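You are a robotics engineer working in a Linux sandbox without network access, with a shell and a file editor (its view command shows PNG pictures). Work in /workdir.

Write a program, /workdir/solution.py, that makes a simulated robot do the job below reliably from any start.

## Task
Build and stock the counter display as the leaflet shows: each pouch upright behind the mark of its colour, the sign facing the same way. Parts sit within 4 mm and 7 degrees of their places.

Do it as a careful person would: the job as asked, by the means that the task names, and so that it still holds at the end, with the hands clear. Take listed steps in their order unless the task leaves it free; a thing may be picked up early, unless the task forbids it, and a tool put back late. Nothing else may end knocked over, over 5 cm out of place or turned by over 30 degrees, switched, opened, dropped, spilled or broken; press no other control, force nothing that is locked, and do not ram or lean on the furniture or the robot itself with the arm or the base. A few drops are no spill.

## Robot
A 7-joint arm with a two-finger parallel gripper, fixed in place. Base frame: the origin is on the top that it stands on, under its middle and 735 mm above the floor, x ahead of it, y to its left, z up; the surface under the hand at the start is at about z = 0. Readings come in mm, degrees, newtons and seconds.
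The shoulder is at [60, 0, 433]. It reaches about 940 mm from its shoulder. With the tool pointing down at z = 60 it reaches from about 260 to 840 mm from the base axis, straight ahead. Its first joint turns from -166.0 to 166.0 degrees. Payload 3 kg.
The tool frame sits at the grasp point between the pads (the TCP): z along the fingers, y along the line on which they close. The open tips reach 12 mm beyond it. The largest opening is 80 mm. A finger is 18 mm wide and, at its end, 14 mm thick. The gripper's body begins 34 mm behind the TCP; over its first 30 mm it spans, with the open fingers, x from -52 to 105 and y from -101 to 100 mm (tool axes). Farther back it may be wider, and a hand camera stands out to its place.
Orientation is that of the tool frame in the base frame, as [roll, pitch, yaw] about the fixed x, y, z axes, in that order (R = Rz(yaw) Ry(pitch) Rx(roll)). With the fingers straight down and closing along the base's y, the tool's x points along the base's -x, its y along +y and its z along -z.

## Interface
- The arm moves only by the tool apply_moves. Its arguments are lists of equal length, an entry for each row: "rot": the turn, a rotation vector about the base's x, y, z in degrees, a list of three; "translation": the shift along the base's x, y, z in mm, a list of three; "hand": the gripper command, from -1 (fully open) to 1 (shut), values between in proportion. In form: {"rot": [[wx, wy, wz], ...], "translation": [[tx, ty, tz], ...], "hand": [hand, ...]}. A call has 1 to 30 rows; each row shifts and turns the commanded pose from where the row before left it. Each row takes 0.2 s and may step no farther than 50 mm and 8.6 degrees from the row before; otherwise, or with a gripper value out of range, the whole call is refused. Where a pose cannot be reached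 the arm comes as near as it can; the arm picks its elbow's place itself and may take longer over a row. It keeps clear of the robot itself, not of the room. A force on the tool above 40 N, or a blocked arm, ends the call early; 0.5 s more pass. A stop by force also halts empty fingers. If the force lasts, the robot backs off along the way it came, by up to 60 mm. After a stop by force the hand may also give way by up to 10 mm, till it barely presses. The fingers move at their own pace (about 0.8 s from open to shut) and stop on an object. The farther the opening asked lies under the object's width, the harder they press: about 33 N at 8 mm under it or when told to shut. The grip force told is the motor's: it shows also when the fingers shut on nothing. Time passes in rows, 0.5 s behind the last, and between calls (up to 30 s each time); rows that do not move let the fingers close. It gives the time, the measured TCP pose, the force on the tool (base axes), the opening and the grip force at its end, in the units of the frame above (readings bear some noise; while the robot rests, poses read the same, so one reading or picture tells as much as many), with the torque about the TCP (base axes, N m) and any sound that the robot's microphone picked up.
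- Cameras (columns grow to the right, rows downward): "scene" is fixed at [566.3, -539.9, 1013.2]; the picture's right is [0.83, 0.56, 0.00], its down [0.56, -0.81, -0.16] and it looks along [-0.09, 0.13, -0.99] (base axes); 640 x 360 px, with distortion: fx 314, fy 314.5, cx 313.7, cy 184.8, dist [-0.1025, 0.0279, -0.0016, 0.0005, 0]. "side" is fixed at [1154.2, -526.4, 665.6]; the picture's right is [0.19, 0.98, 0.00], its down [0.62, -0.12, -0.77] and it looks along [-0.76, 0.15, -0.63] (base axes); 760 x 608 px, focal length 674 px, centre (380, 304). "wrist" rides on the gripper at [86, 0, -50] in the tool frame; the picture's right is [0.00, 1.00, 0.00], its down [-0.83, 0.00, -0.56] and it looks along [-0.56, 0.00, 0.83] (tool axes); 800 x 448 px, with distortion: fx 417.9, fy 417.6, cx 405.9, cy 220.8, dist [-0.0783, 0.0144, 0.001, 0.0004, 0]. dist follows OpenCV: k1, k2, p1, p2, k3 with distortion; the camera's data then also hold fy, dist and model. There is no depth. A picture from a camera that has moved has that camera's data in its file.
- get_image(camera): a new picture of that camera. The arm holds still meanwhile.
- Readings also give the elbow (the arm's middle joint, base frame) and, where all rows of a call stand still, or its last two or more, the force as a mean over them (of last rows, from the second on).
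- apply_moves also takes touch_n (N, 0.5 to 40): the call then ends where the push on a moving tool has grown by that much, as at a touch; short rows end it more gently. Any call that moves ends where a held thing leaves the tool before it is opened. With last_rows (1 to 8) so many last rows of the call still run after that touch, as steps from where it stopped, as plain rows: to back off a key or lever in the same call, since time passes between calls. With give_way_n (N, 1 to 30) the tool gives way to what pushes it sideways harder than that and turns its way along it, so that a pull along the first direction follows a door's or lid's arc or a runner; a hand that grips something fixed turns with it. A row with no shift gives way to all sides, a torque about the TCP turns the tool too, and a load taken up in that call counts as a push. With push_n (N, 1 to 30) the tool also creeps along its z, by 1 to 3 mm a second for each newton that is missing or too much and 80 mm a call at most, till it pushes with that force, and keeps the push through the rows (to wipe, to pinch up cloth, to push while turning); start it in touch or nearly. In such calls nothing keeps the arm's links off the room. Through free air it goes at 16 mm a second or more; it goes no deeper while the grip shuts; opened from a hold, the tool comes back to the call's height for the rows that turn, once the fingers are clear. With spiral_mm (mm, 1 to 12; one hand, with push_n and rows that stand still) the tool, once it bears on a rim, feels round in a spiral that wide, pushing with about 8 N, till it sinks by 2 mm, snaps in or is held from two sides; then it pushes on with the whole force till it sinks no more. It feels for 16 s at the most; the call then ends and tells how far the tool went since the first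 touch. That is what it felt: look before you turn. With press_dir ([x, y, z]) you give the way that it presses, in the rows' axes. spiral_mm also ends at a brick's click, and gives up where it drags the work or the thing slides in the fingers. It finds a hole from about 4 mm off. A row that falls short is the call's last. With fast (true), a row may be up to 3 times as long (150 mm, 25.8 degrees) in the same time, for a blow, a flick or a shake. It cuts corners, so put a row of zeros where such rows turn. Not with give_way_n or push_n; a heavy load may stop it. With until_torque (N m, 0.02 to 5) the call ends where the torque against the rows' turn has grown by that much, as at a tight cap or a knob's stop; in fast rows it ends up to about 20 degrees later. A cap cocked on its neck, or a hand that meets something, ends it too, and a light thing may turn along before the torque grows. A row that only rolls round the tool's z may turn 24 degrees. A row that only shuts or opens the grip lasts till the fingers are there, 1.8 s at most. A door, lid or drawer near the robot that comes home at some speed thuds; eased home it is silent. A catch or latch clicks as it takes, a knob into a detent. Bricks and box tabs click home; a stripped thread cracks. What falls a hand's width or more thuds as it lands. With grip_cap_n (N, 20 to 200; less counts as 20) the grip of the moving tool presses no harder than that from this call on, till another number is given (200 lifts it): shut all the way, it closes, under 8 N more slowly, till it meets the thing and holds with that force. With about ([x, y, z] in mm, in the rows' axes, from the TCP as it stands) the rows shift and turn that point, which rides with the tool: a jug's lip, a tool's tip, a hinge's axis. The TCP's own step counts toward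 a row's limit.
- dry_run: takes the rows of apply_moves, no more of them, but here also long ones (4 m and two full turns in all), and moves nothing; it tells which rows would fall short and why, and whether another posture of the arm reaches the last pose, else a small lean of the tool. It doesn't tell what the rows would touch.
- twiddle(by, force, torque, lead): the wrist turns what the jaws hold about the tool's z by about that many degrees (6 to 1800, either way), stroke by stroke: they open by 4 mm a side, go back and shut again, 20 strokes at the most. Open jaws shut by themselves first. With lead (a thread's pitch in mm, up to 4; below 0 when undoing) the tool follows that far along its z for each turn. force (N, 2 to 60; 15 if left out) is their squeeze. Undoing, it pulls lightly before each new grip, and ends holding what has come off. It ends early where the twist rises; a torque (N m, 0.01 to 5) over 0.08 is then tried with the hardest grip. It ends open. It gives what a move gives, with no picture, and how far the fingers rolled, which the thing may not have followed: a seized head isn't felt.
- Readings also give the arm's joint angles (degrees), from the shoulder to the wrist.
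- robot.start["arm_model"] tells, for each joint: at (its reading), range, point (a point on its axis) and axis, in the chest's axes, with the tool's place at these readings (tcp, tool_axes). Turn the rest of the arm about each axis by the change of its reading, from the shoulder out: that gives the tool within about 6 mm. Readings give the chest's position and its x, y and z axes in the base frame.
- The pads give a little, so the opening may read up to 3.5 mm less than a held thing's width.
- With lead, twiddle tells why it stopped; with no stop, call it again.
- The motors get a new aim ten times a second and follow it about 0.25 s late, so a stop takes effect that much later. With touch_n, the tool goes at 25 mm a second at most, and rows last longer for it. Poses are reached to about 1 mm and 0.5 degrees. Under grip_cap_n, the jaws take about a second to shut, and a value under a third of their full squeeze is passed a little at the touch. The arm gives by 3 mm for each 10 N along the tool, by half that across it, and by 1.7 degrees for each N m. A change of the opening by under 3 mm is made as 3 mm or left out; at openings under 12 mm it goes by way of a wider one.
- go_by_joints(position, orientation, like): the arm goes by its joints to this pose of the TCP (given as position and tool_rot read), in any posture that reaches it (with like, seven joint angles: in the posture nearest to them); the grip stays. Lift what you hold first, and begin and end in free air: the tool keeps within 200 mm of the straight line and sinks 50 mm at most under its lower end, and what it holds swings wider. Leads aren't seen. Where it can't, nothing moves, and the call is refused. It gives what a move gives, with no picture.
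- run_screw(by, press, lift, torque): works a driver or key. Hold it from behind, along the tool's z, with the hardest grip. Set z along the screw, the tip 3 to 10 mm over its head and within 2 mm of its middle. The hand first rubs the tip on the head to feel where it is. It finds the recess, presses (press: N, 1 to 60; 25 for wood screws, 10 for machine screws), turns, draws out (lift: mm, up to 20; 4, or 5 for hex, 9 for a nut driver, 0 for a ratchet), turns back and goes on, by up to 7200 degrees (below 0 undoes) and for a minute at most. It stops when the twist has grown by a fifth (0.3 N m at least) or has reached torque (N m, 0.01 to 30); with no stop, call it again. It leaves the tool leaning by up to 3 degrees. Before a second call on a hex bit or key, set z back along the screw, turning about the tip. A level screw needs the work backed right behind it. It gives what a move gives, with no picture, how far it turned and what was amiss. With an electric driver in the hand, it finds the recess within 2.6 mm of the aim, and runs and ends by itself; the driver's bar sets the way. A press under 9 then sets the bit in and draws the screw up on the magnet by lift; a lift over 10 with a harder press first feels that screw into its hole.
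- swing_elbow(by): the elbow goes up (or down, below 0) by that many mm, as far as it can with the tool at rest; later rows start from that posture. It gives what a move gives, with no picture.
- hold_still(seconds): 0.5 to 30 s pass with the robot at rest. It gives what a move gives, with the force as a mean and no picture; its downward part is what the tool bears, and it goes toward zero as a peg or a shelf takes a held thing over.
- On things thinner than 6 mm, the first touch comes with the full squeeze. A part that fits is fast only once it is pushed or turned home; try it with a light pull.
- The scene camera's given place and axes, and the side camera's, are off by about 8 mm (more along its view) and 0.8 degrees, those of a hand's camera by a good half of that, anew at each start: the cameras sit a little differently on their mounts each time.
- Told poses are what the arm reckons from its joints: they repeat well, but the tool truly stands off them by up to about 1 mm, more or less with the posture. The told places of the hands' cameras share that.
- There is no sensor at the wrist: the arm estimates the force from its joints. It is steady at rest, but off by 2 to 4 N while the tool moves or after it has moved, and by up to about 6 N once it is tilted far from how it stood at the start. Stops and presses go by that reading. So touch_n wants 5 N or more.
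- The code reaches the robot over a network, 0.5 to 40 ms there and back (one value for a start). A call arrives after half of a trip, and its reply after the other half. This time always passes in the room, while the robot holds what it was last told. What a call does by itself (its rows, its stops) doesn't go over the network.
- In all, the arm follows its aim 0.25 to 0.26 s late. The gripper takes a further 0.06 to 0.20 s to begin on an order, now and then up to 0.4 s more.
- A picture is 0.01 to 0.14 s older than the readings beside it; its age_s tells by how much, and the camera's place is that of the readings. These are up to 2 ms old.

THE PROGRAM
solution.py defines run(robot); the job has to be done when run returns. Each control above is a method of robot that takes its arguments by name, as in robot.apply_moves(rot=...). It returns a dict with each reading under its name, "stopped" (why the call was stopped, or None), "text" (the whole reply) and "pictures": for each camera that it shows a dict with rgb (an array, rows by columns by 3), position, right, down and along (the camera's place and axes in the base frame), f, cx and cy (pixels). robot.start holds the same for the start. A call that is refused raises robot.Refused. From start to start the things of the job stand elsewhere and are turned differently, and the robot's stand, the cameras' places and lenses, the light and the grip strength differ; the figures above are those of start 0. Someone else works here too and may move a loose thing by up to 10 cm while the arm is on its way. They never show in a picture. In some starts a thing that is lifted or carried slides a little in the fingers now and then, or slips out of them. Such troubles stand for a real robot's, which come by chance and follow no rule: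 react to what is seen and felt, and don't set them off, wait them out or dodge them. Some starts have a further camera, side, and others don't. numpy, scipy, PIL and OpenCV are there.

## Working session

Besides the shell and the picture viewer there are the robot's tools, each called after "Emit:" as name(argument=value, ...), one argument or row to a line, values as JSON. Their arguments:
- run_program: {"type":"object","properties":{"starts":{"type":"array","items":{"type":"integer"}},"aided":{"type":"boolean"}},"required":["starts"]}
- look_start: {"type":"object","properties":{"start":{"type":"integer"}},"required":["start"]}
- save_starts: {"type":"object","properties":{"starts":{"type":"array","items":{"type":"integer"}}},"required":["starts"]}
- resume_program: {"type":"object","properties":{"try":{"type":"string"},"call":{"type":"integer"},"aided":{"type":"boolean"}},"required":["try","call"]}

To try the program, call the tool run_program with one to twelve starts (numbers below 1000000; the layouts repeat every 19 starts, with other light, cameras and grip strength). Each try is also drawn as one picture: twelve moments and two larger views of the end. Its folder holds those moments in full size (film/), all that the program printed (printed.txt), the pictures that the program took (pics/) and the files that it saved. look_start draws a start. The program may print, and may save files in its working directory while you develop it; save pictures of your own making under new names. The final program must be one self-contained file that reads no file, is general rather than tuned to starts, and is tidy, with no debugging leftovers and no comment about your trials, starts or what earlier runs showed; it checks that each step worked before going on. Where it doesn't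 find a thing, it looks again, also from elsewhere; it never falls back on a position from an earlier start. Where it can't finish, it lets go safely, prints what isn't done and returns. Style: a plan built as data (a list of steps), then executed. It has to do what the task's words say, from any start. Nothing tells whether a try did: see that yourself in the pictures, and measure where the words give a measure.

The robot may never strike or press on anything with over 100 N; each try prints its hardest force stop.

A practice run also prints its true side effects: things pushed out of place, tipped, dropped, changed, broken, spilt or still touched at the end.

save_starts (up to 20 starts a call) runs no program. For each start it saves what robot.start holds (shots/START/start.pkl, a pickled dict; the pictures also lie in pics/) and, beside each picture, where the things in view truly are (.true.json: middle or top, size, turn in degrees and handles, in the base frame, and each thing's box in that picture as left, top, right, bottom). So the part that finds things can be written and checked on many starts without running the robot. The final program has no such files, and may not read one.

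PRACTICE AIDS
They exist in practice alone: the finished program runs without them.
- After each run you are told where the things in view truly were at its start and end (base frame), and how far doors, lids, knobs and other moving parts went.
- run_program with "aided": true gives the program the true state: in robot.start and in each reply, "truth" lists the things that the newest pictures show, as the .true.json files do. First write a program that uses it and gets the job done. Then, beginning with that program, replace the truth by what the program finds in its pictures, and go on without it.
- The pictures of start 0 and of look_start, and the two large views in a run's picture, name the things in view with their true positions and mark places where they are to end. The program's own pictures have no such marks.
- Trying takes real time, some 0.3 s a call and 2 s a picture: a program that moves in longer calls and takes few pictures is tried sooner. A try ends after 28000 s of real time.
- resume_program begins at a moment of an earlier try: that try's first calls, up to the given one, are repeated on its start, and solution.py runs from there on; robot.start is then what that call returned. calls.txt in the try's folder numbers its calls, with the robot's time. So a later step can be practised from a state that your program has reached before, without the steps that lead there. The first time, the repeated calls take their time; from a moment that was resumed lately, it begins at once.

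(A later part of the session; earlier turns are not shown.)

Emit:
run_program(
  starts=[0,1,2,4],
  aided=true,
)

```text
start 0: the program ran to its end; ended at 1597 s after 927 calls; force stops 0; side effects: none; picture: runs/032_start0/film.png
truly, at the start (base frame, mm): display base middle [481.0, -293.0, 12.0], turned 82.0 degrees; display side middle [153.0, -216.0, 90.0], turned 4.0 degrees; display side middle [242.0, -211.0, 90.0], turned 4.0 degrees; blue step block middle [730.0, -412.0, 37.0], turned -3.0 degrees; pink rail middle [216.0, -426.0, 24.0], turned 4.0 degrees; pink rail middle [214.0, -386.0, 24.0], turned 4.0 degrees; pink rail middle [211.0, -346.0, 24.0], turned 4.0 degrees; yellow sign board middle [209.0, -306.0, 40.0], turned 4.0 degrees; chilli pouch middle [653.0, -344.0, 52.0], turned -3.0 degrees; lime pouch middle [733.0, -349.0, 52.0], turned -3.0 degrees; cheese pouch middle [813.0, -353.0, 52.0], turned -3.0 degrees; cheese pouch middle [657.0, -265.0, 52.0], turned -3.0 degrees; chilli pouch middle [737.0, -269.0, 52.0], turned -3.0 degrees; lime pouch middle [817.0, -273.0, 52.0], turned -3.0 degrees; display parts tray middle [208.0, -301.0, 13.0], turned 4.0 degrees
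truly, at the end (base frame, mm): display base middle [479.0, -293.0, 12.0], turned 82.0 degrees; display side middle [493.0, -199.0, 94.0], turned 82.0 degrees; display side middle [466.0, -387.0, 94.0], turned 82.0 degrees; blue step block middle [472.0, -291.0, 47.0], turned 82.0 degrees; pink rail middle [519.0, -299.0, 48.0], turned 82.0 degrees; pink rail middle [488.0, -293.0, 88.0], turned -98.0 degrees; pink rail middle [456.0, -290.0, 123.0], turned 82.0 degrees; yellow sign board middle [440.0, -288.0, 176.0], turned 82.0 degrees; chilli pouch middle [479.0, -233.0, 110.0], turned 82.0 degrees; lime pouch middle [495.0, -354.0, 70.0], turned -98.0 degrees; cheese pouch middle [470.0, -293.0, 110.0], turned 81.0 degrees; cheese pouch middle [503.0, -296.0, 70.0], turned 81.0 degrees; chilli pouch middle [511.0, -238.0, 70.0], turned -99.0 degrees; lime pouch middle [464.0, -349.0, 110.0], turned -99.0 degrees; counter display leaflet middle [444.0, -18.0, 133.0], turned -1.0 degrees; pouch tray middle [735.0, -304.0, 13.0], turned -3.0 degrees
Setback: injected front left pouch
    moved v111 call 552 lime pouch [723.0, -483.0, 13.0] yaw -7.0 tilt 101 from [733.0, -349.0, 52.0] yaw -3.0
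    held lime pouch v129 off [2.88 1.56 4.87] tilt 100 o=44.8
Setback: injected front right pouch
The display is done.
   base [ 480.7 -292.3] 81.4 marks ('green', 'yellow', 'red')
END calls 927 pics 192 time 1597.3 cpu 252

start 1: the program ran to its end; ended at 3265 s after 1498 calls; force stops 0; side effects: none; picture: runs/032_start1/film.png
truly, at the start (base frame, mm): display base middle [426.0, -286.0, 12.0], turned 78.0 degrees; display side middle [56.0, -221.0, 90.0], turned 2.0 degrees; display side middle [146.0, -218.0, 90.0], turned 2.0 degrees; blue step block middle [671.0, -396.0, 37.0], turned -5.0 degrees; pink rail middle [113.0, -432.0, 24.0], turned 2.0 degrees; pink rail middle [112.0, -392.0, 24.0], turned 2.0 degrees; pink rail middle [110.0, -352.0, 24.0], turned 2.0 degrees; yellow sign board middle [109.0, -312.0, 40.0], turned 2.0 degrees; chilli pouch middle [597.0, -326.0, 52.0], turned -5.0 degrees; lime pouch middle [677.0, -334.0, 52.0], turned -5.0 degrees; cheese pouch middle [756.0, -341.0, 52.0], turned -5.0 degrees; cheese pouch middle [604.0, -247.0, 52.0], turned -5.0 degrees; chilli pouch middle [684.0, -254.0, 52.0], turned -5.0 degrees; lime pouch middle [764.0, -261.0, 52.0], turned -5.0 degrees; display parts tray middle [109.0, -307.0, 13.0], turned 2.0 degrees
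truly, at the end (base frame, mm): display base middle [424.0, -286.0, 12.0], turned 77.0 degrees; display side middle [445.0, -193.0, 94.0], turned 77.0 degrees; display side middle [403.0, -379.0, 94.0], turned 77.0 degrees; blue step block middle [416.0, -285.0, 47.0], turned 77.0 degrees; pink rail middle [463.0, -295.0, 48.0], turned 77.0 degrees; pink rail middle [401.0, -281.0, 123.0], turned 77.0 degrees; pink rail middle [432.0, -288.0, 88.0], turned 77.0 degrees; yellow sign board middle [109.0, -312.0, 40.0], turned 2.0 degrees; chilli pouch middle [462.0, -234.0, 70.0], turned 77.0 degrees; lime pouch middle [435.0, -350.0, 70.0], turned 77.0 degrees; cheese pouch middle [-93.0, -457.0, 46.0], turned 0.0 degrees; cheese pouch middle [417.0, -283.0, 110.0], turned -103.0 degrees; chilli pouch middle [430.0, -228.0, 110.0], turned 77.0 degrees; lime pouch middle [404.0, -341.0, 110.0], turned -103.0 degrees; display parts tray middle [109.0, -307.0, 13.0], turned 2.0 degrees
Setback: injected back middle pouch low
    moved v76 call 372 cheese pouch [869.0, -304.0, 11.0] yaw -75.0 tilt 90 from [756.0, -341.0, 52.0] yaw -5.0
    moved v136 call 668 cheese pouch [854.0, -325.0, 11.0] yaw -81.0 tilt 90 from [869.0, -304.0, 11.0] yaw -75.0
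Setback: the pouch is not where it was
Setback: the pouch is not where it was
Setback: the pouch is not where it was
Setback: the pouch is not where it was
Setback: the pouch is not where it was
Setback: the pouch is not where it was
Setback: no pouch is to be found
Setback: no pouch is to be found
Setback: no pouch is to be found
Not done: front middle pouch, sign
   base [ 425.9 -286.3] 76.7 marks ('green', 'yellow', 'red')
END calls 1498 pics 394 time 3265.3 cpu 1035

start 2: the program ran to its end; ended at 3984 s after 1827 calls; force stops 0; side effects: cd green0 on the floor; picture: runs/032_start2/film.png
truly, at the start (base frame, mm): display base middle [418.0, -267.0, 12.0], turned 77.0 degrees; display side middle [63.0, -213.0, 90.0], turned 1.0 degrees; display side middle [153.0, -212.0, 90.0], turned 1.0 degrees; blue step block middle [675.0, -425.0, 37.0], turned -6.0 degrees; pink rail middle [115.0, -426.0, 24.0], turned 1.0 degrees; pink rail middle [115.0, -386.0, 24.0], turned 1.0 degrees; pink rail middle [115.0, -346.0, 24.0], turned 1.0 degrees; yellow sign board middle [114.0, -306.0, 40.0], turned 1.0 degrees; chilli pouch middle [602.0, -354.0, 52.0], turned -6.0 degrees; lime pouch middle [682.0, -363.0, 52.0], turned -6.0 degrees; cheese pouch middle [761.0, -371.0, 52.0], turned -6.0 degrees; cheese pouch middle [611.0, -275.0, 52.0], turned -6.0 degrees; chilli pouch middle [690.0, -283.0, 52.0], turned -6.0 degrees; lime pouch middle [770.0, -292.0, 52.0], turned -6.0 degrees; counter display leaflet middle [445.0, 7.0, 133.0], turned -6.0 degrees
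truly, at the end (base frame, mm): display base middle [416.0, -267.0, 12.0], turned 77.0 degrees; display side middle [438.0, -174.0, 94.0], turned 77.0 degrees; display side middle [395.0, -360.0, 94.0], turned 77.0 degrees; blue step block middle [408.0, -265.0, 47.0], turned 77.0 degrees; pink rail middle [455.0, -275.0, 48.0], turned -103.0 degrees; pink rail middle [424.0, -269.0, 88.0], turned -103.0 degrees; pink rail middle [393.0, -262.0, 123.0], turned -103.0 degrees; yellow sign board middle [114.0, -306.0, 40.0], turned 1.0 degrees; chilli pouch middle [453.0, -217.0, 70.0], turned -103.0 degrees; lime pouch middle [1120.0, -293.0, -724.0], turned -164.0 degrees; cheese pouch middle [408.0, -266.0, 110.0], turned 76.0 degrees; cheese pouch middle [440.0, -273.0, 70.0], turned -103.0 degrees; chilli pouch middle [421.0, -209.0, 110.0], turned -104.0 degrees; lime pouch middle [395.0, -323.0, 110.0], turned 77.0 degrees; counter display leaflet middle [445.0, 7.0, 133.0], turned -6.0 degrees
Setback: injected back left pouch
    moved v84 call 409 lime pouch [1120.0, -293.0, -724.0] yaw -164.0 tilt 90 from [770.0, -292.0, 52.0] yaw -6.0
Setback: injected front middle pouch low
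    moved v144 call 641 cheese pouch [608.0, -276.0, 52.0] yaw -6.0 tilt 0 from [611.0, -275.0, 52.0] yaw -6.0
Setback: no pouch is to be found
Setback: no pouch is to be found
Setback: no pouch is to be found
Setback: no pouch is to be found
Setback: no pouch is to be found
Setback: no pouch is to be found
Setback: no pouch is to be found
Setback: no pouch is to be found
Setback: no pouch is to be found
Setback: no pouch is to be found
Setback: no pouch is to be found
Not done: front left pouch, sign
   base [ 415.4 -267.7] 76.8 marks ('green', 'yellow', 'red')
END calls 1827 pics 553 time 3984.3 cpu 1131

start 4: the program ran to its end; ended at 3375 s after 1502 calls; force stops 0; side effects: none; picture: runs/032_start4/film.png
truly, at the start (base frame, mm): display base middle [401.0, 373.0, 12.0], turned 98.0 degrees; display side middle [707.0, 257.0, 90.0], turned 180.0 degrees; display side middle [617.0, 257.0, 90.0], turned 180.0 degrees; blue step block middle [66.0, 490.0, 37.0], turned -178.0 degrees; pink rail middle [658.0, 470.0, 24.0], turned 180.0 degrees; pink rail middle [658.0, 430.0, 24.0], turned 180.0 degrees; pink rail middle [658.0, 390.0, 24.0], turned 180.0 degrees; yellow sign board middle [658.0, 350.0, 40.0], turned 180.0 degrees; chilli pouch middle [149.0, 430.0, 52.0], turned -178.0 degrees; lime pouch middle [69.0, 427.0, 52.0], turned -178.0 degrees; cheese pouch middle [-11.0, 424.0, 52.0], turned -178.0 degrees; cheese pouch middle [152.0, 350.0, 52.0], turned -178.0 degrees; chilli pouch middle [72.0, 347.0, 52.0], turned -178.0 degrees; lime pouch middle [-8.0, 344.0, 52.0], turned -178.0 degrees; pouch tray middle [70.0, 382.0, 13.0], turned -178.0 degrees
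truly, at the end (base frame, mm): display base middle [399.0, 373.0, 12.0], turned 98.0 degrees; display side middle [387.0, 467.0, 94.0], turned 98.0 degrees; display side middle [413.0, 279.0, 94.0], turned 98.0 degrees; blue step block middle [392.0, 371.0, 47.0], turned 98.0 degrees; pink rail middle [440.0, 378.0, 48.0], turned 98.0 degrees; pink rail middle [408.0, 374.0, 88.0], turned 98.0 degrees; pink rail middle [376.0, 369.0, 123.0], turned 98.0 degrees; yellow sign board middle [658.0, 350.0, 40.0], turned 180.0 degrees; chilli pouch middle [72.0, 426.0, 34.0], turned -96.0 degrees; lime pouch middle [431.0, 320.0, 70.0], turned -82.0 degrees; cheese pouch middle [-127.0, 416.0, 28.0], turned -38.0 degrees; cheese pouch middle [390.0, 373.0, 110.0], turned -82.0 degrees; chilli pouch middle [382.0, 430.0, 110.0], turned 98.0 degrees; lime pouch middle [399.0, 314.0, 110.0], turned 98.0 degrees; pouch tray middle [70.0, 382.0, 13.0], turned -178.0 degrees
Setback: injected back middle pouch
    moved v76 call 367 cheese pouch [-127.0, 416.0, 28.0] yaw -38.0 tilt 90 from [-11.0, 424.0, 52.0] yaw -178.0
Setback: injected front right pouch low
    moved v138 call 652 chilli pouch [72.0, 426.0, 34.0] yaw -96.0 tilt 90 from [149.0, 430.0, 52.0] yaw -178.0
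Setback: no pouch can be taken
Setback: no pouch is to be found
Setback: no pouch can be taken
Setback: no pouch can be taken
Setback: no pouch can be taken
Setback: no pouch is to be found
Setback: no pouch can be taken
Setback: no pouch can be taken
Setback: no pouch can be taken
Setback: no pouch can be taken
Setback: no pouch is to be found
Not done: front middle pouch, front right pouch, sign
   base [398.3 373.1] 98.2 marks ('green', 'yellow', 'red')
END calls 1502 pics 440 time 3374.7 cpu 1193
```

```bash
cd /workdir; grep -n -E "EVENT|Setback|set down|grasp \[|draw_clear|missing .*\(" runs/032_start1/log.txt | cut -c1-210 | sed -n 8,70p
```

```text
207:Setback: injected back middle pouch low
209:EVENT     moved v76 call 372 cheese pouch [869.0, -304.0, 11.0] yaw -75.0 tilt 90 from [756.0, -341.0, 52.0] yaw -5.0
238:    missing {} cpu 5.1 [('pouch', [871.0, -307.0, 13.0], 96)]
242:    missing {} cpu 39.3 [('pouch', [871.0, -307.0, 13.0], 96)]
253:    grasp [ 0.  0. 93.] z [ 0.  0. -1.] x [-1.  0. -0.] lean 0 cost 3.9 at [ 605.26 -247.34    6.08] seat [ 0.   8.3 64. ] width 1.1 cpu 0.3
277:    grasp [ 0.  0. 93.] z [-0.  0. -1.] x [ 1. -0. -0.] lean 0 cost 2.3 at [ 764.78 -262.24    6.16] seat [-59.1   8.3  64. ] width 1.1 cpu 0.7
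303:    grasp [ 0.  0. 93.] z [-0.  0. -1.] x [ 1. -0. -0.] lean 0 cost 2.4 at [ 685.06 -254.44    6.49] seat [59.1  8.3 64. ] width 1.1 cpu 0.5
329:    grasp [ 0.  0. 93.] z [-0.  0. -1.] x [ 1. -0. -0.] lean 0 cost 3.0 at [ 677.09 -334.28    5.96] seat [-59.1 -24.3  31. ] width 1.1 cpu 1.0
357:    grasp [ 0.   0.  96.5] z [-0.  0. -1.] x [ 1. -0. -0.] lean 0 cost 3.8 at [ 597.54 -325.99    6.42] seat [ 59.1 -24.3  34. ] width 1.1 cpu 2.5
381:[656] t=1073.4 draw_clear
384:EVENT     moved v136 call 668 cheese pouch [854.0, -325.0, 11.0] yaw -81.0 tilt 90 from [869.0, -304.0, 11.0] yaw -75.0
400:    missing {} cpu 5.7 [('pouch', [856.0, -324.0, 11.0], 94)]
404:    missing {} cpu 24.7 [('pouch', [856.0, -324.0, 11.0], 94)]
406:    grasp [ 0.    8.7  19.13] z [-0.   -0.83  0.56] x [-0.   -0.56 -0.83] lean 0.0 cost 27.1 at [ 810.9  -329.81   14.97] seat False width 55 cpu 1.9
427:    set down at [ -94.42 -446.85   10.5 ] tilt 90.0 cpu 10.0
429:    grasp [ 0.    6.79 55.69] z [-0.   -0.97 -0.24] x [-0.   -0.24  0.97] lean 0.0 cost 3.4 at [-117.49 -486.65   10.5 ] seat False width 55 cpu 0.7
431:EVENT     moved v151 call 736 cheese pouch [-93.0, -445.0, 11.0] yaw -30.0 tilt 90 from [417.0, -283.0, 110.0] yaw -103.0
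442:    set down at [ -94.17 -446.46   46.01] tilt 0.0 cpu 12.2
444:    grasp [ 0.   0.  96.5] z [-0.  0. -1.] x [ 1. -0. -0.] lean 0 cost 3.8 at [ -94.17 -446.48    0.01] seat [  0.  -24.3  35. ] width 1.1 cpu 4.6
446:EVENT     moved v157 call 773 cheese pouch [-93.0, -457.0, 46.0] yaw 0.0 tilt 0 from [-93.0, -445.0, 11.0] yaw -30.0
448:Setback: the pouch is not where it was
465:    missing {} cpu 11.5 [('pouch', [-267.0, -205.0, 42.0], 43)]
469:    missing {} cpu 31.2 [('pouch', [-267.0, -205.0, 42.0], 43)]
484:    grasp [-6.   0.  95.5] z [ 0.37 -0.   -0.93] x [ 0.93 -0.    0.37] lean 0 cost 10.5 at [-257.29 -235.1     7.79] seat [  0.  -24.3  38. ] width 1.1 cpu 2.3
487:Setback: the pouch is not where it was
514:    missing {} cpu 12.3 [('pouch', [-336.0, -320.0, 18.0], 88)]
518:    missing {} cpu 66.0 [('pouch', [-336.0, -320.0, 18.0], 88)]
520:    grasp [ 0.  0. 54.] z [ 0.    0.69 -0.72] x [-0.   -0.72 -0.69] lean 0.0 cost 4.1 at [-353.1  -277.32   15.87] seat False width 55 cpu 1.0
523:Setback: the pouch is not where it was
576:    missing {} cpu 7.8 [('pouch', [70.0, -353.0, 145.0], 76)]
580:    missing {} cpu 107.9 [('pouch', [70.0, -353.0, 145.0], 76)]
582:    grasp [ 0.    0.   97.64] z [ 0.14  0.   -0.99] x [-0.99  0.   -0.14] lean 0 cost 6.0 at [  27.36 -365.25  134.08] seat [  0.  -24.3  34. ] width 1.1 cpu 2.1
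585:Setback: the pouch is not where it was
609:    missing {} cpu 9.4 [('pouch', [-256.0, -269.0, 101.0], 123)]
613:    missing {} cpu 46.0 [('pouch', [-256.0, -269.0, 101.0], 123)]
615:    grasp [ 0.  0. 25.] z [0.   0.9  0.44] x [-0.   -0.44  0.9 ] lean 0.0 cost 14.7 at [-291.84 -253.87  125.32] seat False width 55 cpu 1.2
618:Setback: the pouch is not where it was
637:    missing {} cpu 11.4 [('pouch', [-314.0, -192.0, 48.0], 90)]
641:    missing {} cpu 32.1 [('pouch', [-314.0, -192.0, 48.0], 90)]
643:    grasp [-0.   -4.5  49.45] z [ 0.    0.99 -0.1 ] x [-0.    0.1   0.99] lean 0.0 cost 6.6 at [-308.2  -237.69   48.08] seat False width 55 cpu 2.5
646:Setback: the pouch is not where it was
710:Setback: no pouch is to be found
772:Setback: no pouch is to be found
836:Setback: no pouch is to be found
```

```bash
cd /workdir; grep -n -E "EVENT|Setback|set down|grasp \[|draw_clear|missing .*\(" runs/032_start4/log.txt | cut -c1-210 | sed -n 8,60p; cat src/55_astray.py
```

```text
211:Setback: injected back middle pouch
213:EVENT     moved v76 call 367 cheese pouch [-127.0, 416.0, 28.0] yaw -38.0 tilt 90 from [-11.0, 424.0, 52.0] yaw -178.0
252:    missing {} cpu 11.2 [('pouch', [1056.0, 324.0, 23.0], 120)]
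256:    missing {} cpu 55.7 [('pouch', [1056.0, 324.0, 23.0], 120)]
267:    grasp [ 0.  0. 93.] z [ 0.  0. -1.] x [-1.  0. -0.] lean 0 cost 2.2 at [151.11 351.     6.77] seat [ 0.   8.3 64. ] width 1.1 cpu 0.4
291:    grasp [ 0.  0. 93.] z [-0.  0. -1.] x [ 1. -0. -0.] lean 0 cost 2.2 at [ -8.66 344.6    6.5 ] seat [-59.1   8.3  64. ] width 1.1 cpu 0.8
316:    grasp [ 0.  0. 93.] z [-0.  0. -1.] x [ 1. -0. -0.] lean 0 cost 2.2 at [ 70.81 347.13   6.36] seat [59.1  8.3 64. ] width 1.1 cpu 0.9
342:    grasp [ 0.  0. 93.] z [ 0.  0. -1.] x [-1.  0. -0.] lean 0 cost 2.4 at [ 66.73 426.83   5.89] seat [-59.1 -24.3  31. ] width 1.1 cpu 0.5
368:    grasp [ 0.  0. 93.] z [ 0.  0. -1.] x [-1.  0. -0.] lean 0 cost 2.5 at [147.33 430.41   6.16] seat [ 59.1 -24.3  32. ] width 1.1 cpu 0.5
374:Setback: injected front right pouch low
376:EVENT     moved v138 call 652 chilli pouch [72.0, 426.0, 34.0] yaw -96.0 tilt 90 from [149.0, 430.0, 52.0] yaw -178.0
408:    missing {'pouch red': 1} cpu 11.7 [('pouch', [1057.0, 326.0, 21.0], 118)]
411:    missing {'pouch red': 1} cpu 4.7 [('pouch', [1057.0, 326.0, 21.0], 118)]
413:    missing {'pouch red': 1} cpu 4.5 [('pouch', [1057.0, 326.0, 21.0], 118)]
418:    missing {'pouch red': 1} cpu 4.9 [('pouch', [1057.0, 326.0, 21.0], 118)]
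420:    missing {'pouch red': 1} cpu 0.5 [('pouch', [1057.0, 326.0, 21.0], 118)]
423:    missing {'pouch red': 1} cpu 4.7 [('pouch', [1057.0, 326.0, 21.0], 118)]
425:    missing {'pouch red': 1} cpu 0.5 [('pouch', [1057.0, 326.0, 21.0], 118)]
429:    missing {'pouch red': 1} cpu 90.0 [('pouch', [1057.0, 326.0, 21.0], 118)]
447:Setback: no pouch can be taken
505:Setback: no pouch is to be found
533:    missing {'pouch red': 1} cpu 21.9 [('pouch', [1041.0, 271.0, 19.0], 108)]
536:    missing {'pouch red': 1} cpu 5.0 [('pouch', [1041.0, 271.0, 19.0], 108)]
538:    missing {'pouch red': 1} cpu 0.5 [('pouch', [1041.0, 271.0, 19.0], 108)]
541:    missing {'pouch red': 1} cpu 6.0 [('pouch', [1041.0, 271.0, 19.0], 108)]
543:    missing {'pouch red': 1} cpu 0.6 [('pouch', [1041.0, 271.0, 19.0], 108)]
548:    missing {'pouch red': 1} cpu 4.9 [('pouch', [1041.0, 271.0, 19.0], 108)]
550:    missing {'pouch red': 1} cpu 0.5 [('pouch', [1041.0, 271.0, 19.0], 108)]
553:    missing {'pouch red': 1} cpu 4.5 [('pouch', [1041.0, 271.0, 19.0], 108)]
555:    missing {'pouch red': 1} cpu 4.7 [('pouch', [1041.0, 271.0, 19.0], 108)]
559:    missing {'pouch red': 1} cpu 96.6 [('pouch', [1041.0, 271.0, 19.0], 108)]
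563:Setback: no pouch can be taken
603:    missing {'pouch red': 1} cpu 22.3 [('pouch', [1040.0, 272.0, 22.0], 111)]
606:    missing {'pouch red': 1} cpu 5.4 [('pouch', [1040.0, 272.0, 22.0], 111)]
608:    missing {'pouch red': 1} cpu 0.5 [('pouch', [1040.0, 272.0, 22.0], 111)]
611:    missing {'pouch red': 1} cpu 6.5 [('pouch', [1040.0, 272.0, 22.0], 111)]
613:    missing {'pouch red': 1} cpu 0.6 [('pouch', [1040.0, 272.0, 22.0], 111)]
618:    missing {'pouch red': 1} cpu 5.1 [('pouch', [1040.0, 272.0, 22.0], 111)]
620:    missing {'pouch red': 1} cpu 0.5 [('pouch', [1040.0, 272.0, 22.0], 111)]
623:    missing {'pouch red': 1} cpu 4.6 [('pouch', [1040.0, 272.0, 22.0], 111)]
625:    missing {'pouch red': 1} cpu 0.7 [('pouch', [1040.0, 272.0, 22.0], 111)]
629:    missing {'pouch red': 1} cpu 115.9 [('pouch', [1040.0, 272.0, 22.0], 111)]
633:Setback: no pouch can be taken
655:    missing {} cpu 15.8 [('pouch', [1059.0, 335.0, 21.0], 112), ('pouch', [1296.0, 457.0, 8.0], 96)]
659:    missing {} cpu 44.6 [('pouch', [1059.0, 335.0, 21.0], 112), ('pouch', [1296.0, 457.0, 8.0], 96)]
663:Setback: no pouch can be taken
711:Setback: no pouch is to be found
731:    missing {'pouch red': 1} cpu 18.3 [('pouch', [1063.0, 328.0, 8.0], 98)]
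734:    missing {'pouch red': 1} cpu 6.6 [('pouch', [1063.0, 328.0, 8.0], 98)]
736:    missing {'pouch red': 1} cpu 0.8 [('pouch', [1063.0, 328.0, 8.0], 98)]
739:    missing {'pouch red': 1} cpu 4.7 [('pouch', [1063.0, 328.0, 8.0], 98)]
741:    missing {'pouch red': 1} cpu 0.5 [('pouch', [1063.0, 328.0, 8.0], 98)]
744:    missing {'pouch red': 1} cpu 5.1 [('pouch', [1063.0, 328.0, 8.0], 98)]


# ---------------------------------------------------------------- finding parts that have fallen


@lru_cache(maxsize=None)
def facets(kind):
    """Points spread evenly over what is coloured of a part, and the normals there.  A label counts most."""
    corners = np.vstack([kind.shape.points, box((-20, 20), (-5, 5), (7,))]) if kind is POUCH else kind.shape.hull
    hull = ConvexHull(corners)
    triangles = corners[hull.simplices]
    areas = np.linalg.norm(np.cross(triangles[:, 1] - triangles[:, 0], triangles[:, 2] - triangles[:, 0]), axis=1)
    chosen = np.searchsorted(np.cumsum(areas) / areas.sum(), (np.arange(160) + 0.5) / 160)
    points = (np.random.default_rng(0).dirichlet(np.ones(3), len(chosen))[:, :, None] * triangles[chosen]).sum(1)
    weights = np.where(points[:, 2] > 61, 2.5, 0.7) if kind is POUCH else np.ones(len(points))
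    return points, hull.equations[chosen, :3] * weights[:, None]


def distinct(kind, poses, count):
    """The first poses that put a part elsewhere than those before them."""
    marks = apply(poses, kind.shape.middle + box(*zip(-kind.shape.half, kind.shape.half)))
    chosen, left = [], np.ones(len(poses), bool)
    while left.any() and len(chosen) < count:
        chosen.append(left.argmax())
        left &= np.linalg.norm(marks[:, :, None] - marks[chosen[-1]], axis=3).min(2).mean(1) > 9
    return poses[chosen]


class Evidence:
    """Where the views show a part's colour that no known thing accounts for."""

    def __init__(self, views, kind, colour, known):
        self.kind, self.random, self.layers = kind, np.random.default_rng(0), []
        for view in views:
            alike = np.isfinite(view.depths([part for thing in known for part in thing.showing(colour)]))
            gains = np.interp(cv2.GaussianBlur(view.likeness(colour), (0, 0), 1.5), (0, 0.3, 0.9), (-1, 0, 1))
            explained = cv2.dilate(alike.astype(np.uint8), np.ones((7, 7))) > 0
            self.layers.append((view, np.where(explained, np.minimum(gains, 0.2), gains), view.depths(known)))

    def at(self, points):
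        """For each view, from 1 where a point has that colour to -1 where it has not."""
        for view, gains, depths in self.layers:
            pixels = view.project(points)
            columns, rows = np.moveaxis(np.clip(np.rint(pixels), 0, view.size - 1).astype(int), -1, 0)
            shown = view.contains(pixels) & ((points - view.eye[:3, 3]) @ view.eye[:3, 2] < depths[rows, columns] + 5)
            yield view, np.where(shown, gains[rows, columns], -0.1)

    def sunk(self, poses):
        return -apply(poses, self.kind.shape.hull)[..., 2].min(1).clip(max=0)

    def score(self, poses):
        """How much of that colour the part covers in each pose, less what else it covers."""
        points, normals = facets(self.kind)
        points, total = apply(poses, points), 0
        for view, gains in self.at(points):
            sights = view.eye[:3, 3] - points.mean(1)
            sights = np.einsum('nij,ni->nj', poses[:, :3, :3], sights / np.linalg.norm(sights, axis=1, keepdims=True))
            total = total + (gains * (sights @ normals.T).clip(0)).mean(1)
        return 4 * total / len(self.layers) - 0.03 * self.sunk(poses)

    def scatter(self, seeds, count=9000):
        """Poses near those in which a part may rest, each with some point of it on a seed; the best first."""
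        random = self.random
        poses = nudge(random.normal(size=(count, 6)) * (0, 0, 0, 15, 15, 0)) @ nudges(5, random.uniform(0, 360, count))
        poses = poses @ random.choice(STANCES, count)
        anchors = np.einsum('nij,nj->ni', poses[:, :3, :3], random.choice(facets(self.kind)[0], count))
        poses[:, :3, 3] = random.choice(seeds, count) - anchors
        poses[:, 2, 3] += self.sunk(poses)
        return poses[np.argsort(-self.score(poses))]

    def improve(self, poses, sizes):
        """Lets each pose climb by random steps of these sizes; the best first."""
        middle, rows = shift(*self.kind.shape.middle), np.arange(len(poses))
        for size in sizes:
            shape = (len(poses), 1500 // len(poses), 6)
            steps = size * self.random.normal(size=shape) * self.random.uniform(0, 1.2, shape)
            steps[:, 0] = 0
            trials = poses[:, None] @ middle @ nudge(steps.reshape(-1, 6)).reshape(*shape[:2], 4, 4) @ inv(middle)
            poses = trials[rows, self.score(trials.reshape(-1, 4, 4)).reshape(shape[:2]).argmax(1)]
        return poses[np.argsort(-self.score(poses))]


def find_astray(views, kind, colour, centre, known):
    """The fit of a part at any height and tilt, from its colour and its edges, or None."""
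    evidence = Evidence(views, kind, colour, known)
    grid = box(*[np.arange(middle - 280, middle + 281, 8) for middle in centre[:2]], np.arange(4, 200, 8))
    seeds = grid[np.mean([gains for _, gains in evidence.at(grid)], 0) > 0.25]
    if len(seeds) < 5:
        return None
    poses = evidence.improve(distinct(kind, evidence.scatter(seeds), 50), (10, 8, 6))
    poses = evidence.improve(distinct(kind, poses, 14), (5, 4, 3))
    lengthwise = shift(*kind.shape.middle) @ spin(y=90 * (kind.shape.half.argmax() == 2))
    rolls = [lengthwise @ spin(z=end) @ spin(x=roll) @ inv(lengthwise) for end in (0, 180) for roll in range(0, 360, 90)]
    poses = evidence.improve(np.array([place @ roll for place in distinct(kind, poses, 3) for roll in rolls]), (7, 5, 4, 3, 2, 1.5))
    scores, fits = evidence.score(poses), []
    if scores[0] < 0.12:
        return None
    starts = poses[scores > 0.6 * scores[0]][:10]
    for doubt in (4, 8, 12, 6):
        for place in starts:
            fit = fit_edges(views, kind.shape, place, (doubt,) * 3 + (2 + doubt / 2,) * 3, known)
            fit = fit_edges(views, kind.shape, fit.pose, ADRIFT, known)
            if fit.count < 40 or any(Thing(kind, fit.pose).pierces(other) for other in known):
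                fit.support = 0.0
            fits.append((fit.support + 0.2 * evidence.score(fit.pose[None])[0] / scores[0], fit))
        leaders = [fit for _, fit in sorted(fits, key=lambda fit: -fit[0])[:3]]
        if leaders[0].support > 0.8:
            break
        starts = [*poses[:3], *[fit.pose for fit in leaders], *[laid(kind, fit.pose) for fit in leaders]]
    return leaders[0] if leaders[0].support > kind.sure + 0.04 else None
```

```bash
cd /workdir; sed -n 428,466p runs/032_start1/log.txt | cut -c1-200; python3 dev/shots.py 032/1 3 0.55 1 154 155 156 157 158 159 163 164 165
```

```text
[733] t=1241.2 select front middle pouch
    grasp [ 0.    6.79 55.69] z [-0.   -0.97 -0.24] x [-0.   -0.24  0.97] lean 0.0 cost 3.4 at [-117.49 -486.65   10.5 ] seat False width 55 cpu 0.7
[733] t=1241.2 take front middle pouch
EVENT     moved v151 call 736 cheese pouch [-93.0, -445.0, 11.0] yaw -30.0 tilt 90 from [417.0, -283.0, 110.0] yaw -103.0
    fit fit ['pouch'] v[151, 152, 153] d=[-1.8  -1.22  2.03 -2.99 -0.28  0.03] s=0.70 n=94 ends=0.57
    held cheese pouch v154 off [-0.37  1.79 -1.07] tilt 90 o=45.2
    fit measure_grip ['pouch'] v[154] d=[-0.57 -1.51 -0.3  -0.14  0.05  0.08] s=0.52 n=31 ends=0.46
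[755] t=1277.7 set_down front middle pouch
    held cheese pouch v155 off [-1.29  1.22 -1.65] tilt 90 o=45.2
    fit measure_grip ['pouch'] v[155] d=[-0.9  -1.5  -0.45 -0.05  0.1   0.02] s=0.44 n=32 ends=0.40
    held cheese pouch v156 off [-1.06  1.19 -1.12] tilt 11 o=45.2
    fit measure_grip ['pouch'] v[156] d=[-0.09 -1.22  0.06 -0.06 -0.02  0.01] s=0.44 n=32 ends=0.44
  [764] apply_moves t=1303.4 p=[-93.3, -451.8, 59.1] F=[0.3, -1.1, 2.7] o=45.2 j=[-101, 69, -3, 73, -10, 105, -10] stop=stopped in row 10: the force on the tool changed by as much  []
[765] t=1304.2 release
    set down at [ -94.17 -446.46   46.01] tilt 0.0 cpu 12.2
[767] t=1306.8 select front middle pouch
    grasp [ 0.   0.  96.5] z [-0.  0. -1.] x [ 1. -0. -0.] lean 0 cost 3.8 at [ -94.17 -446.48    0.01] seat [  0.  -24.3  35. ] width 1.1 cpu 4.6
[767] t=1306.8 take front middle pouch
EVENT     moved v157 call 773 cheese pouch [-93.0, -457.0, 46.0] yaw 0.0 tilt 0 from [-93.0, -445.0, 11.0] yaw -30.0
    fit fit ['pouch'] v[157, 158, 159] d=[-3.08  0.15  0.08  0.43 -2.48 -0.85] s=0.22 n=166 ends=0.15
Setback: the pouch is not where it was
[783] t=1340.4 survey
    fit spot_display ['base'] v[160] d=[ 0.63 -0.08 -1.05 -0.42 -0.25  0.62] s=0.96 n=150 ends=0.98
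    fit spot_display ['base'] v[160] d=[-14.44  -0.96  -1.75   0.    -0.13   4.1 ] s=0.45 n=163 ends=0.36
    fit spot_display ['base'] v[160] d=[ 11.41  -0.41 -11.5   -0.01   0.4   -1.33] s=0.38 n=191 ends=0.38
    fit spot_display ['base'] v[160] d=[ 0.19 -3.01 -0.31 -0.02  0.18  0.38] s=0.48 n=76 ends=0.49
    fit spot_display ['base'] v[160] d=[ 0.63 -0.1  -1.1  -0.5  -0.38 -0.08] s=0.95 n=149 ends=0.97
    fit fit ['base'] v[161, 162] d=[-0.79  0.12 -0.21 -0.07  0.04  0.09] s=0.94 n=333 ends=0.93
    lead [ 110.63 -312.23   39.98] of [(1.0, 111, -312), (0.7, -94, -446)]
[805] t=1375.2 spot_standing
    fit measure_grip ['sign'] v[163, 164, 165] d=[-0.03  0.   -0.2  -0.01 -0.05  0.  ] s=0.96 n=555 ends=0.83
    fit measure_grip ['sign'] v[163, 164, 165] d=[-0.02  0.    0.2  -0.02  0.09 -0.01] s=0.87 n=548 ends=0.54
    missing {'pouch yellow': 1} cpu 7.9 []
    lead [ -94.17 -446.46   46.01] of [(0.7, -94, -446)]
[814] t=1399.4 spot_standing
    missing {'pouch yellow': 1} cpu 4.2 []
[814] t=1399.4 spot_fallen
    missing {} cpu 11.5 [('pouch', [-267.0, -205.0, 42.0], 43)]
[814] t=1399.4 find_leaflet
```

View /tmp/v.png

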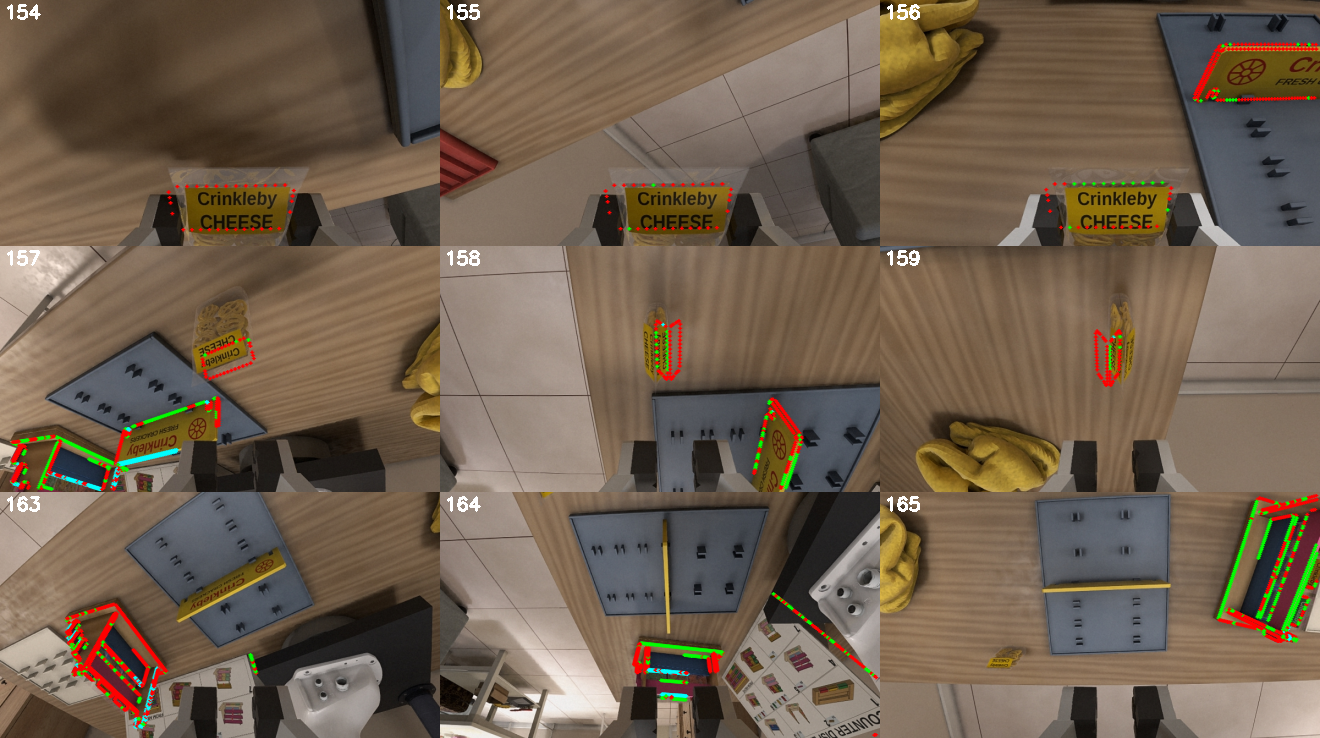

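```bash
cd /workdir; cat src/50_finding.py; grep -n "ADRIFT\|STILL =\|ROUGH =" src/*.py | head
```

```text
# ---------------------------------------------------------------- finding things by their colours

@lru_cache(maxsize=None)
def stencils(patch, cell):
    """For each turn, weights on the grid that add up a patch and take away a ring round it."""
    x, y, length, width, _ = patch
    reach = cell * math.ceil((math.hypot(abs(x) + length, abs(y) + width) + 16) / cell)
    cells = np.arange(-reach, reach + 1, cell)
    grid = np.stack(np.meshgrid(cells, cells, [0.0]), -1)[:, :, 0]
    result = []
    for yaw in range(0, 360, cell):
        local = apply(spin(z=-yaw), grid)
        outside = np.maximum(np.abs(local[..., 0] - x) - length, np.abs(local[..., 1] - y) - width)
        core, ring = np.clip(0.5 - outside / cell, 0, 1), np.clip(2 - np.abs(outside - 10) / cell, 0, 1)
        result.append((core / core.sum() - ring / ring.sum()).astype(np.float32))
    return result


def plane_grid(centre, radius, cell, height=0.0):
    cells = np.arange(-radius, radius + 1, cell)
    return np.stack(np.meshgrid(cells + centre[0], cells + centre[1], [height]), -1)[:, :, 0]


def coloured(views, colour, grid, others=()):
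    """For each view, how well each point of a grid shows a colour (0 if it is hidden), and whether it is in sight."""
    seen = np.array([view.open_to(grid.reshape(-1, 3), None, others).reshape(grid.shape[:2]) for view in views])
    return np.array([sample(view.likeness(colour), view.project(grid)).clip(0) for view in views]) * seen, seen


def guesses(views, kind, centre, radius, cell, others=()):
    """Upright things whose coloured patches show at the same place in all the views: (score, thing), best first."""
    grid = plane_grid(centre, radius, cell, kind.floor)

    @lru_cache(maxsize=None)
    def response(patch, colour):
        values, seen = coloured(views, colour, grid + (0, 0, patch[4]), others)
        plane = np.exp((np.log(values + 0.08) * seen).sum(0) / seen.sum(0).clip(1)) * (seen.sum(0) >= min(2, len(views)))
        return np.array([cv2.filter2D(plane.astype(np.float32), -1, stencil) for stencil in stencils(patch, cell)])

    found = []
    for colours in kind.colourings:
        scores = np.mean([response(patch, colour) for patch, colour in zip(kind.patches, colours)], 0)
        scores = scores[:180 // cell] if kind.reversible else scores
        for _ in range(10):
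            turn, row, column = np.unravel_index(scores.argmax(), scores.shape)
            if scores[turn, row, column] < 0.15:
                break
            found.append((scores[turn, row, column], Thing(kind, shift(*grid[row, column]) @ spin(z=cell * turn), colours)))
            near = (turn + np.arange(-60 // cell, 60 // cell + 1)) % len(scores)
            spot = np.abs(apply(inv(found[-1][1].pose), grid)[..., :2] - kind.shape.middle[:2]) < kind.shape.half[:2] + 12
            scores[(near[:, None], *np.nonzero(spot.all(2)))] = 0
    return sorted(found, key=lambda guess: -guess[0])


def facing(views, sign, others):
    """The sign's pose with its print on its front, or None if neither face shows enough."""
    votes = []
    for view in views:
        slant = unit(view.eye[:3, 3] - sign.middle) @ sign.pose[:3, 1]
        points = apply(sign.pose, box(np.arange(-90, 90, 1.5), (math.copysign(3, slant),), np.arange(38, 60, 1.5)))
        points = points[view.open_to(points, None, others)]
        if abs(slant) > 0.18 and len(points) > 1000:
            red, green, _ = sample(view.smooth, view.project(points)[None])[0].clip(0).T + 8
            printed = np.ptp(np.percentile(np.log(green / red), (10, 90))) > 0.12
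            votes.append(-slant if printed else slant)
    return sign.pose @ spin(z=0 if sum(votes) > 0 else 180) if votes else None


def identify(views, kind, centre, known, wanted):
    """The standing parts of a kind, other than the known ones, whose colours and edges the views show."""
    fits = []
    inside = [guess for guess in guesses(views, kind, centre, 300, 3, known) if math.dist(guess[1].middle, centre) < 250]
    for score, guess in inside[:wanted + 12]:
        if not any(guess.overlaps(other) for other in known):
            fit = fit_edges(views, kind.shape, guess.pose, (4, 4, 0.6, 0.3, 0.3, 3), known, kind.axes)
            if fit.good(kind.sure - 0.1):
                fits.append((fit.support + fit.ends + score, replace(guess, pose=fit.pose)))
    found = []
    for _, thing in sorted(fits, key=lambda fit: -fit[0]):
        if len(found) < wanted and not any(thing.overlaps(other) for other in known + found):
            found.append(thing)
    return found


def leaflet_in(views, centre, known):
    """The leaflet faces the work: printed paper in nearly all views, with the counter showing round its foot."""
    @lru_cache(maxsize=None)
    def shown(colour, height, quantile):
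        values, seen = coloured(views, colour, plane_grid(centre, 700, 10, height))
        rank = np.rint((seen.sum(0) - 1).clip(0) * quantile).astype(int)
        return np.where(seen.any(0), np.take_along_axis(np.sort(values + 2 * ~seen, 0), rank[None], 0)[0], 0.1)

    across = np.linspace(-200, 200, 21)
    tests = [('counter', 0, 0.85, box(across, (-14,), (0,)))]
    tests += [('counter', 0, 0.85, box((x, 1.08 * x), (-5, 10, 25), (0,))) for x in (-222, 222)]
    tests += [('paper', z, 0.3, box(across, (0.7 * z,), (0,))) for z in (6, 45, 90)]
    tests += [('pink', z, 0.6, box(across, (0.7 * z,), (0,))) for z in (45, 125)]
    bearings, distances, turns = box(np.arange(0, 360, 2.5), range(130, 400, 10), range(-39, 40, 3)).T
    poses = shift(*centre[:2]) @ nudges(5, bearings) @ nudges(1, distances) @ nudges(5, turns)
    scores = 0
    for *test, points in tests:
        columns, rows = np.rint((apply(poses, points) - centre)[..., :2] / 10 + 70).astype(int).T
        scores = scores + np.log(0.03 + shown(*test)[rows, columns].mean(0))
    fit = fit_edges(views, leaflet_shape(0), poses[scores.argmax()], (20, 7, 0.5, 0.5, 0.5, 3), known, np.eye(4))
    return Thing(LEAFLET, fit.pose) if scores.max() > -7.5 and fit.good(0.45) else None


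def next_lead(hints, visited):
    """The place most worth a look, from hints (worth, place) and the places looked at already."""
    worth, places = (np.array(column, float) for column in zip(*hints))
    for place in visited:
        worth *= 1 - 0.8 * np.exp(-(np.linalg.norm((places - place)[:, :2], axis=1) / 150) ** 2)
    near = np.linalg.norm(places - places[worth.argmax()], axis=1) < 200
    return np.average(places[near], axis=0, weights=worth[near] ** 3)


def ring(centre, radius):
    return [centre + apply(spin(z=angle), (radius, 0, 0)) for angle in range(0, 360, 60)]


def counter_tint(views, base):
    """The colour of the counter's top, from just round the base."""
    points = apply(base.pose, np.vstack([np.linspace(*side, 25) for side in outline(box((-130, 130), (-80, 80), (0,))[[0, 1, 3, 2]])]))
    tints = [sample(view.tint, view.project(points)[None])[0, view.open_to(points, None, [base])] for view in views]
    return np.median(np.vstack(tints), axis=0)
src/20_vision.py:6:STILL = (1.5, 1.5, 0.6, 0.3, 0.3, 0.7)
src/20_vision.py:9:ADRIFT = (1.5, 1.5, 1.5, 2, 2, 2)
src/20_vision.py:10:ROUGH = (7, 7, 10, 1.2, 1.2, 3)
src/55_astray.py:102:            fit = fit_edges(views, kind.shape, fit.pose, ADRIFT, known)
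src/60_job.py:355:            self.locate(part, views, ADRIFT if part.astray else STILL)
```

```bash
cd /workdir; sed -n '211,256p;374,432p' runs/032_start4/log.txt | grep -E "lead|spot_standing|spot_fallen|EVENT" | grep -v " fit " | cut -c1-170; python3 dev/shots.py 032/4 1 1 0 | sed -n '75,98p;138,160p' | cut -c1-80
```

```text
EVENT     moved v76 call 367 cheese pouch [-127.0, 416.0, 28.0] yaw -38.0 tilt 90 from [-11.0, 424.0, 52.0] yaw -178.0
    lead [ 79.28 382.25  48.83] of [(1.0, 151, 349), (1.0, 148, 430), (1.0, 70, 347), (1.0, -9, 343), (1.0, 67, 427)]
[385] t=642.8 spot_standing
    lead [656.49 350.29  40.11] of [(1.0, 151, 349), (1.0, 148, 430), (1.0, 70, 347), (1.0, -9, 343), (1.0, 67, 427)]
[394] t=665.6 spot_standing
    lead [ 67.36 379.2   46.18] of [(1.0, 151, 349), (1.0, 148, 430), (1.0, 70, 347), (1.0, -9, 343), (1.0, 67, 427)]
[403] t=689.5 spot_standing
[403] t=689.5 spot_fallen
    lead [ 75.31 381.77  46.04] of [(1.0, 151, 349), (1.0, 148, 430), (1.0, 70, 347), (1.0, -9, 343), (1.0, 67, 427)]
[412] t=710.4 spot_standing
[412] t=710.4 spot_fallen
    lead [742.99 352.14  51.68] of [(1.0, 151, 349), (1.0, 148, 430), (1.0, 70, 347), (1.0, -9, 343), (1.0, 67, 427)]
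[422] t=729.3 spot_standing
[422] t=729.3 spot_fallen
EVENT     moved v138 call 652 chilli pouch [72.0, 426.0, 34.0] yaw -96.0 tilt 90 from [149.0, 430.0, 52.0] yaw -178.0
    lead [656.5  350.11  40.76] of [(1.0, 656, 350), (0.7, 148, 430), (0.7, 1056, 324)]
[670] t=1134.8 spot_standing
    lead [148.  430.2   0. ] of [(0.7, 148, 430), (0.7, 1056, 324)]
[679] t=1159.4 spot_standing
[679] t=1159.4 spot_fallen
    lead [1056.4   324.35   23.08] of [(0.7, 148, 430), (0.7, 1056, 324)]
    lead [148.  430.2   0. ] of [(0.7, 148, 430), (0.7, 1056, 324)]
[688] t=1186.2 spot_standing
[688] t=1186.2 spot_fallen
    lead [399.64 373.7   12.2 ] of [(0.7, 148, 430), (0.7, 1056, 324), (0.35, 656, 351), (0.3, 398, 373), (0.2, 678, 373)]
[698] t=1210.3 spot_standing
[698] t=1210.3 spot_fallen
    lead [743.09 352.15  51.68] of [(0.7, 148, 430), (0.7, 1056, 324), (0.67, 744, 352), (0.35, 656, 351), (0.3, 398, 373)]
[708] t=1234.0 spot_standing
[708] t=1234.0 spot_fallen
    lead [425.21 127.44  47.92] of [(0.7, 148, 430), (0.7, 1056, 324), (0.52, 429, 127), (0.37, 109, 432), (0.35, 656, 351)]
[718] t=1268.5 spot_standing
[718] t=1268.5 spot_fallen
    lead [529.91 615.51  10.95] of [(0.7, 148, 430), (0.7, 1056, 324), (0.66, 744, 352), (0.35, 656, 351), (0.3, 398, 373)]
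[728] t=1292.9 spot_standing
[728] t=1292.9 spot_fallen
    lead [258.61 618.96  10.83] of [(0.7, 148, 430), (0.7, 1056, 324), (0.66, 744, 352), (0.35, 656, 351), (0.3, 398, 373)]
[738] t=1316.2 spot_standing
[738] t=1316.2 spot_fallen
74 351 wrist ['fetch', 'take', '<lambda>'] None
75 357 wrist ['fetch', 'take', '<lambda>'] pouch
76 367 wrist ['scan', 'look_at', '<lambda>'] None
77 370 wrist ['scan', 'look_at', '<lambda>'] None
78 375 wrist ['scan', 'look_at', '<lambda>'] None
79 379 wrist ['scan', 'look_at', '<lambda>'] None
80 382 wrist ['scan', 'look_at', '<lambda>'] None
81 385 wrist ['scan', 'look_at', '<lambda>'] None
82 388 wrist ['scan', 'look_at', '<lambda>'] None
83 391 wrist ['scan', 'look_at', '<lambda>'] None
84 394 wrist ['scan', 'look_at', '<lambda>'] None
85 397 wrist ['scan', 'look_at', '<lambda>'] None
86 400 wrist ['scan', 'look_at', '<lambda>'] None
87 403 wrist ['scan', 'look_at', '<lambda>'] None
88 406 wrist ['scan', 'look_at', '<lambda>'] None
89 409 wrist ['scan', 'look_at', '<lambda>'] None
90 412 wrist ['scan', 'look_at', '<lambda>'] None
91 413 scene ['find_parts', 'overview_hints', '<lambda>'] None
92 416 wrist ['scan', 'look_at', '<lambda>'] None
93 419 wrist ['scan', 'look_at', '<lambda>'] None
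94 422 wrist ['scan', 'look_at', '<lambda>'] None
95 425 wrist ['review', 'look_at', '<lambda>'] None
96 428 wrist ['review', 'look_at', '<lambda>'] None
97 431 wrist ['review', 'look_at', '<lambda>'] None
137 643 wrist ['fetch', 'take', '<lambda>'] pouch
138 652 wrist ['scan', 'look_at', '<lambda>'] None
139 655 wrist ['scan', 'look_at', '<lambda>'] None
140 660 wrist ['scan', 'look_at', '<lambda>'] None
141 664 wrist ['scan', 'look_at', '<lambda>'] None
142 667 wrist ['scan', 'look_at', '<lambda>'] None
143 670 wrist ['scan', 'look_at', '<lambda>'] None
144 673 wrist ['scan', 'look_at', '<lambda>'] None
145 676 wrist ['scan', 'look_at', '<lambda>'] None
146 679 wrist ['scan', 'look_at', '<lambda>'] None
147 682 wrist ['scan', 'look_at', '<lambda>'] None
148 685 wrist ['scan', 'look_at', '<lambda>'] None
149 688 wrist ['scan', 'look_at', '<lambda>'] None
150 689 scene ['find_parts', 'overview_hints', '<lambda>'] None
151 692 wrist ['scan', 'look_at', '<lambda>'] None
152 695 wrist ['scan', 'look_at', '<lambda>'] None
153 698 wrist ['scan', 'look_at', '<lambda>'] None
154 699 scene ['find_parts', 'overview_hints', '<lambda>'] None
155 702 wrist ['scan', 'look_at', '<lambda>'] None
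156 705 wrist ['scan', 'look_at', '<lambda>'] None
157 708 wrist ['scan', 'look_at', '<lambda>'] None
158 709 scene ['find_parts', 'overview_hints', '<lambda>'] None
159 712 wrist ['scan', 'look_at', '<lambda>'] None
```

```bash
cd /workdir; python3 dev/shots.py 032/4 3 0.62 0 85 86 87 144 145 146 91 94 150
```

```text
(no output)
```

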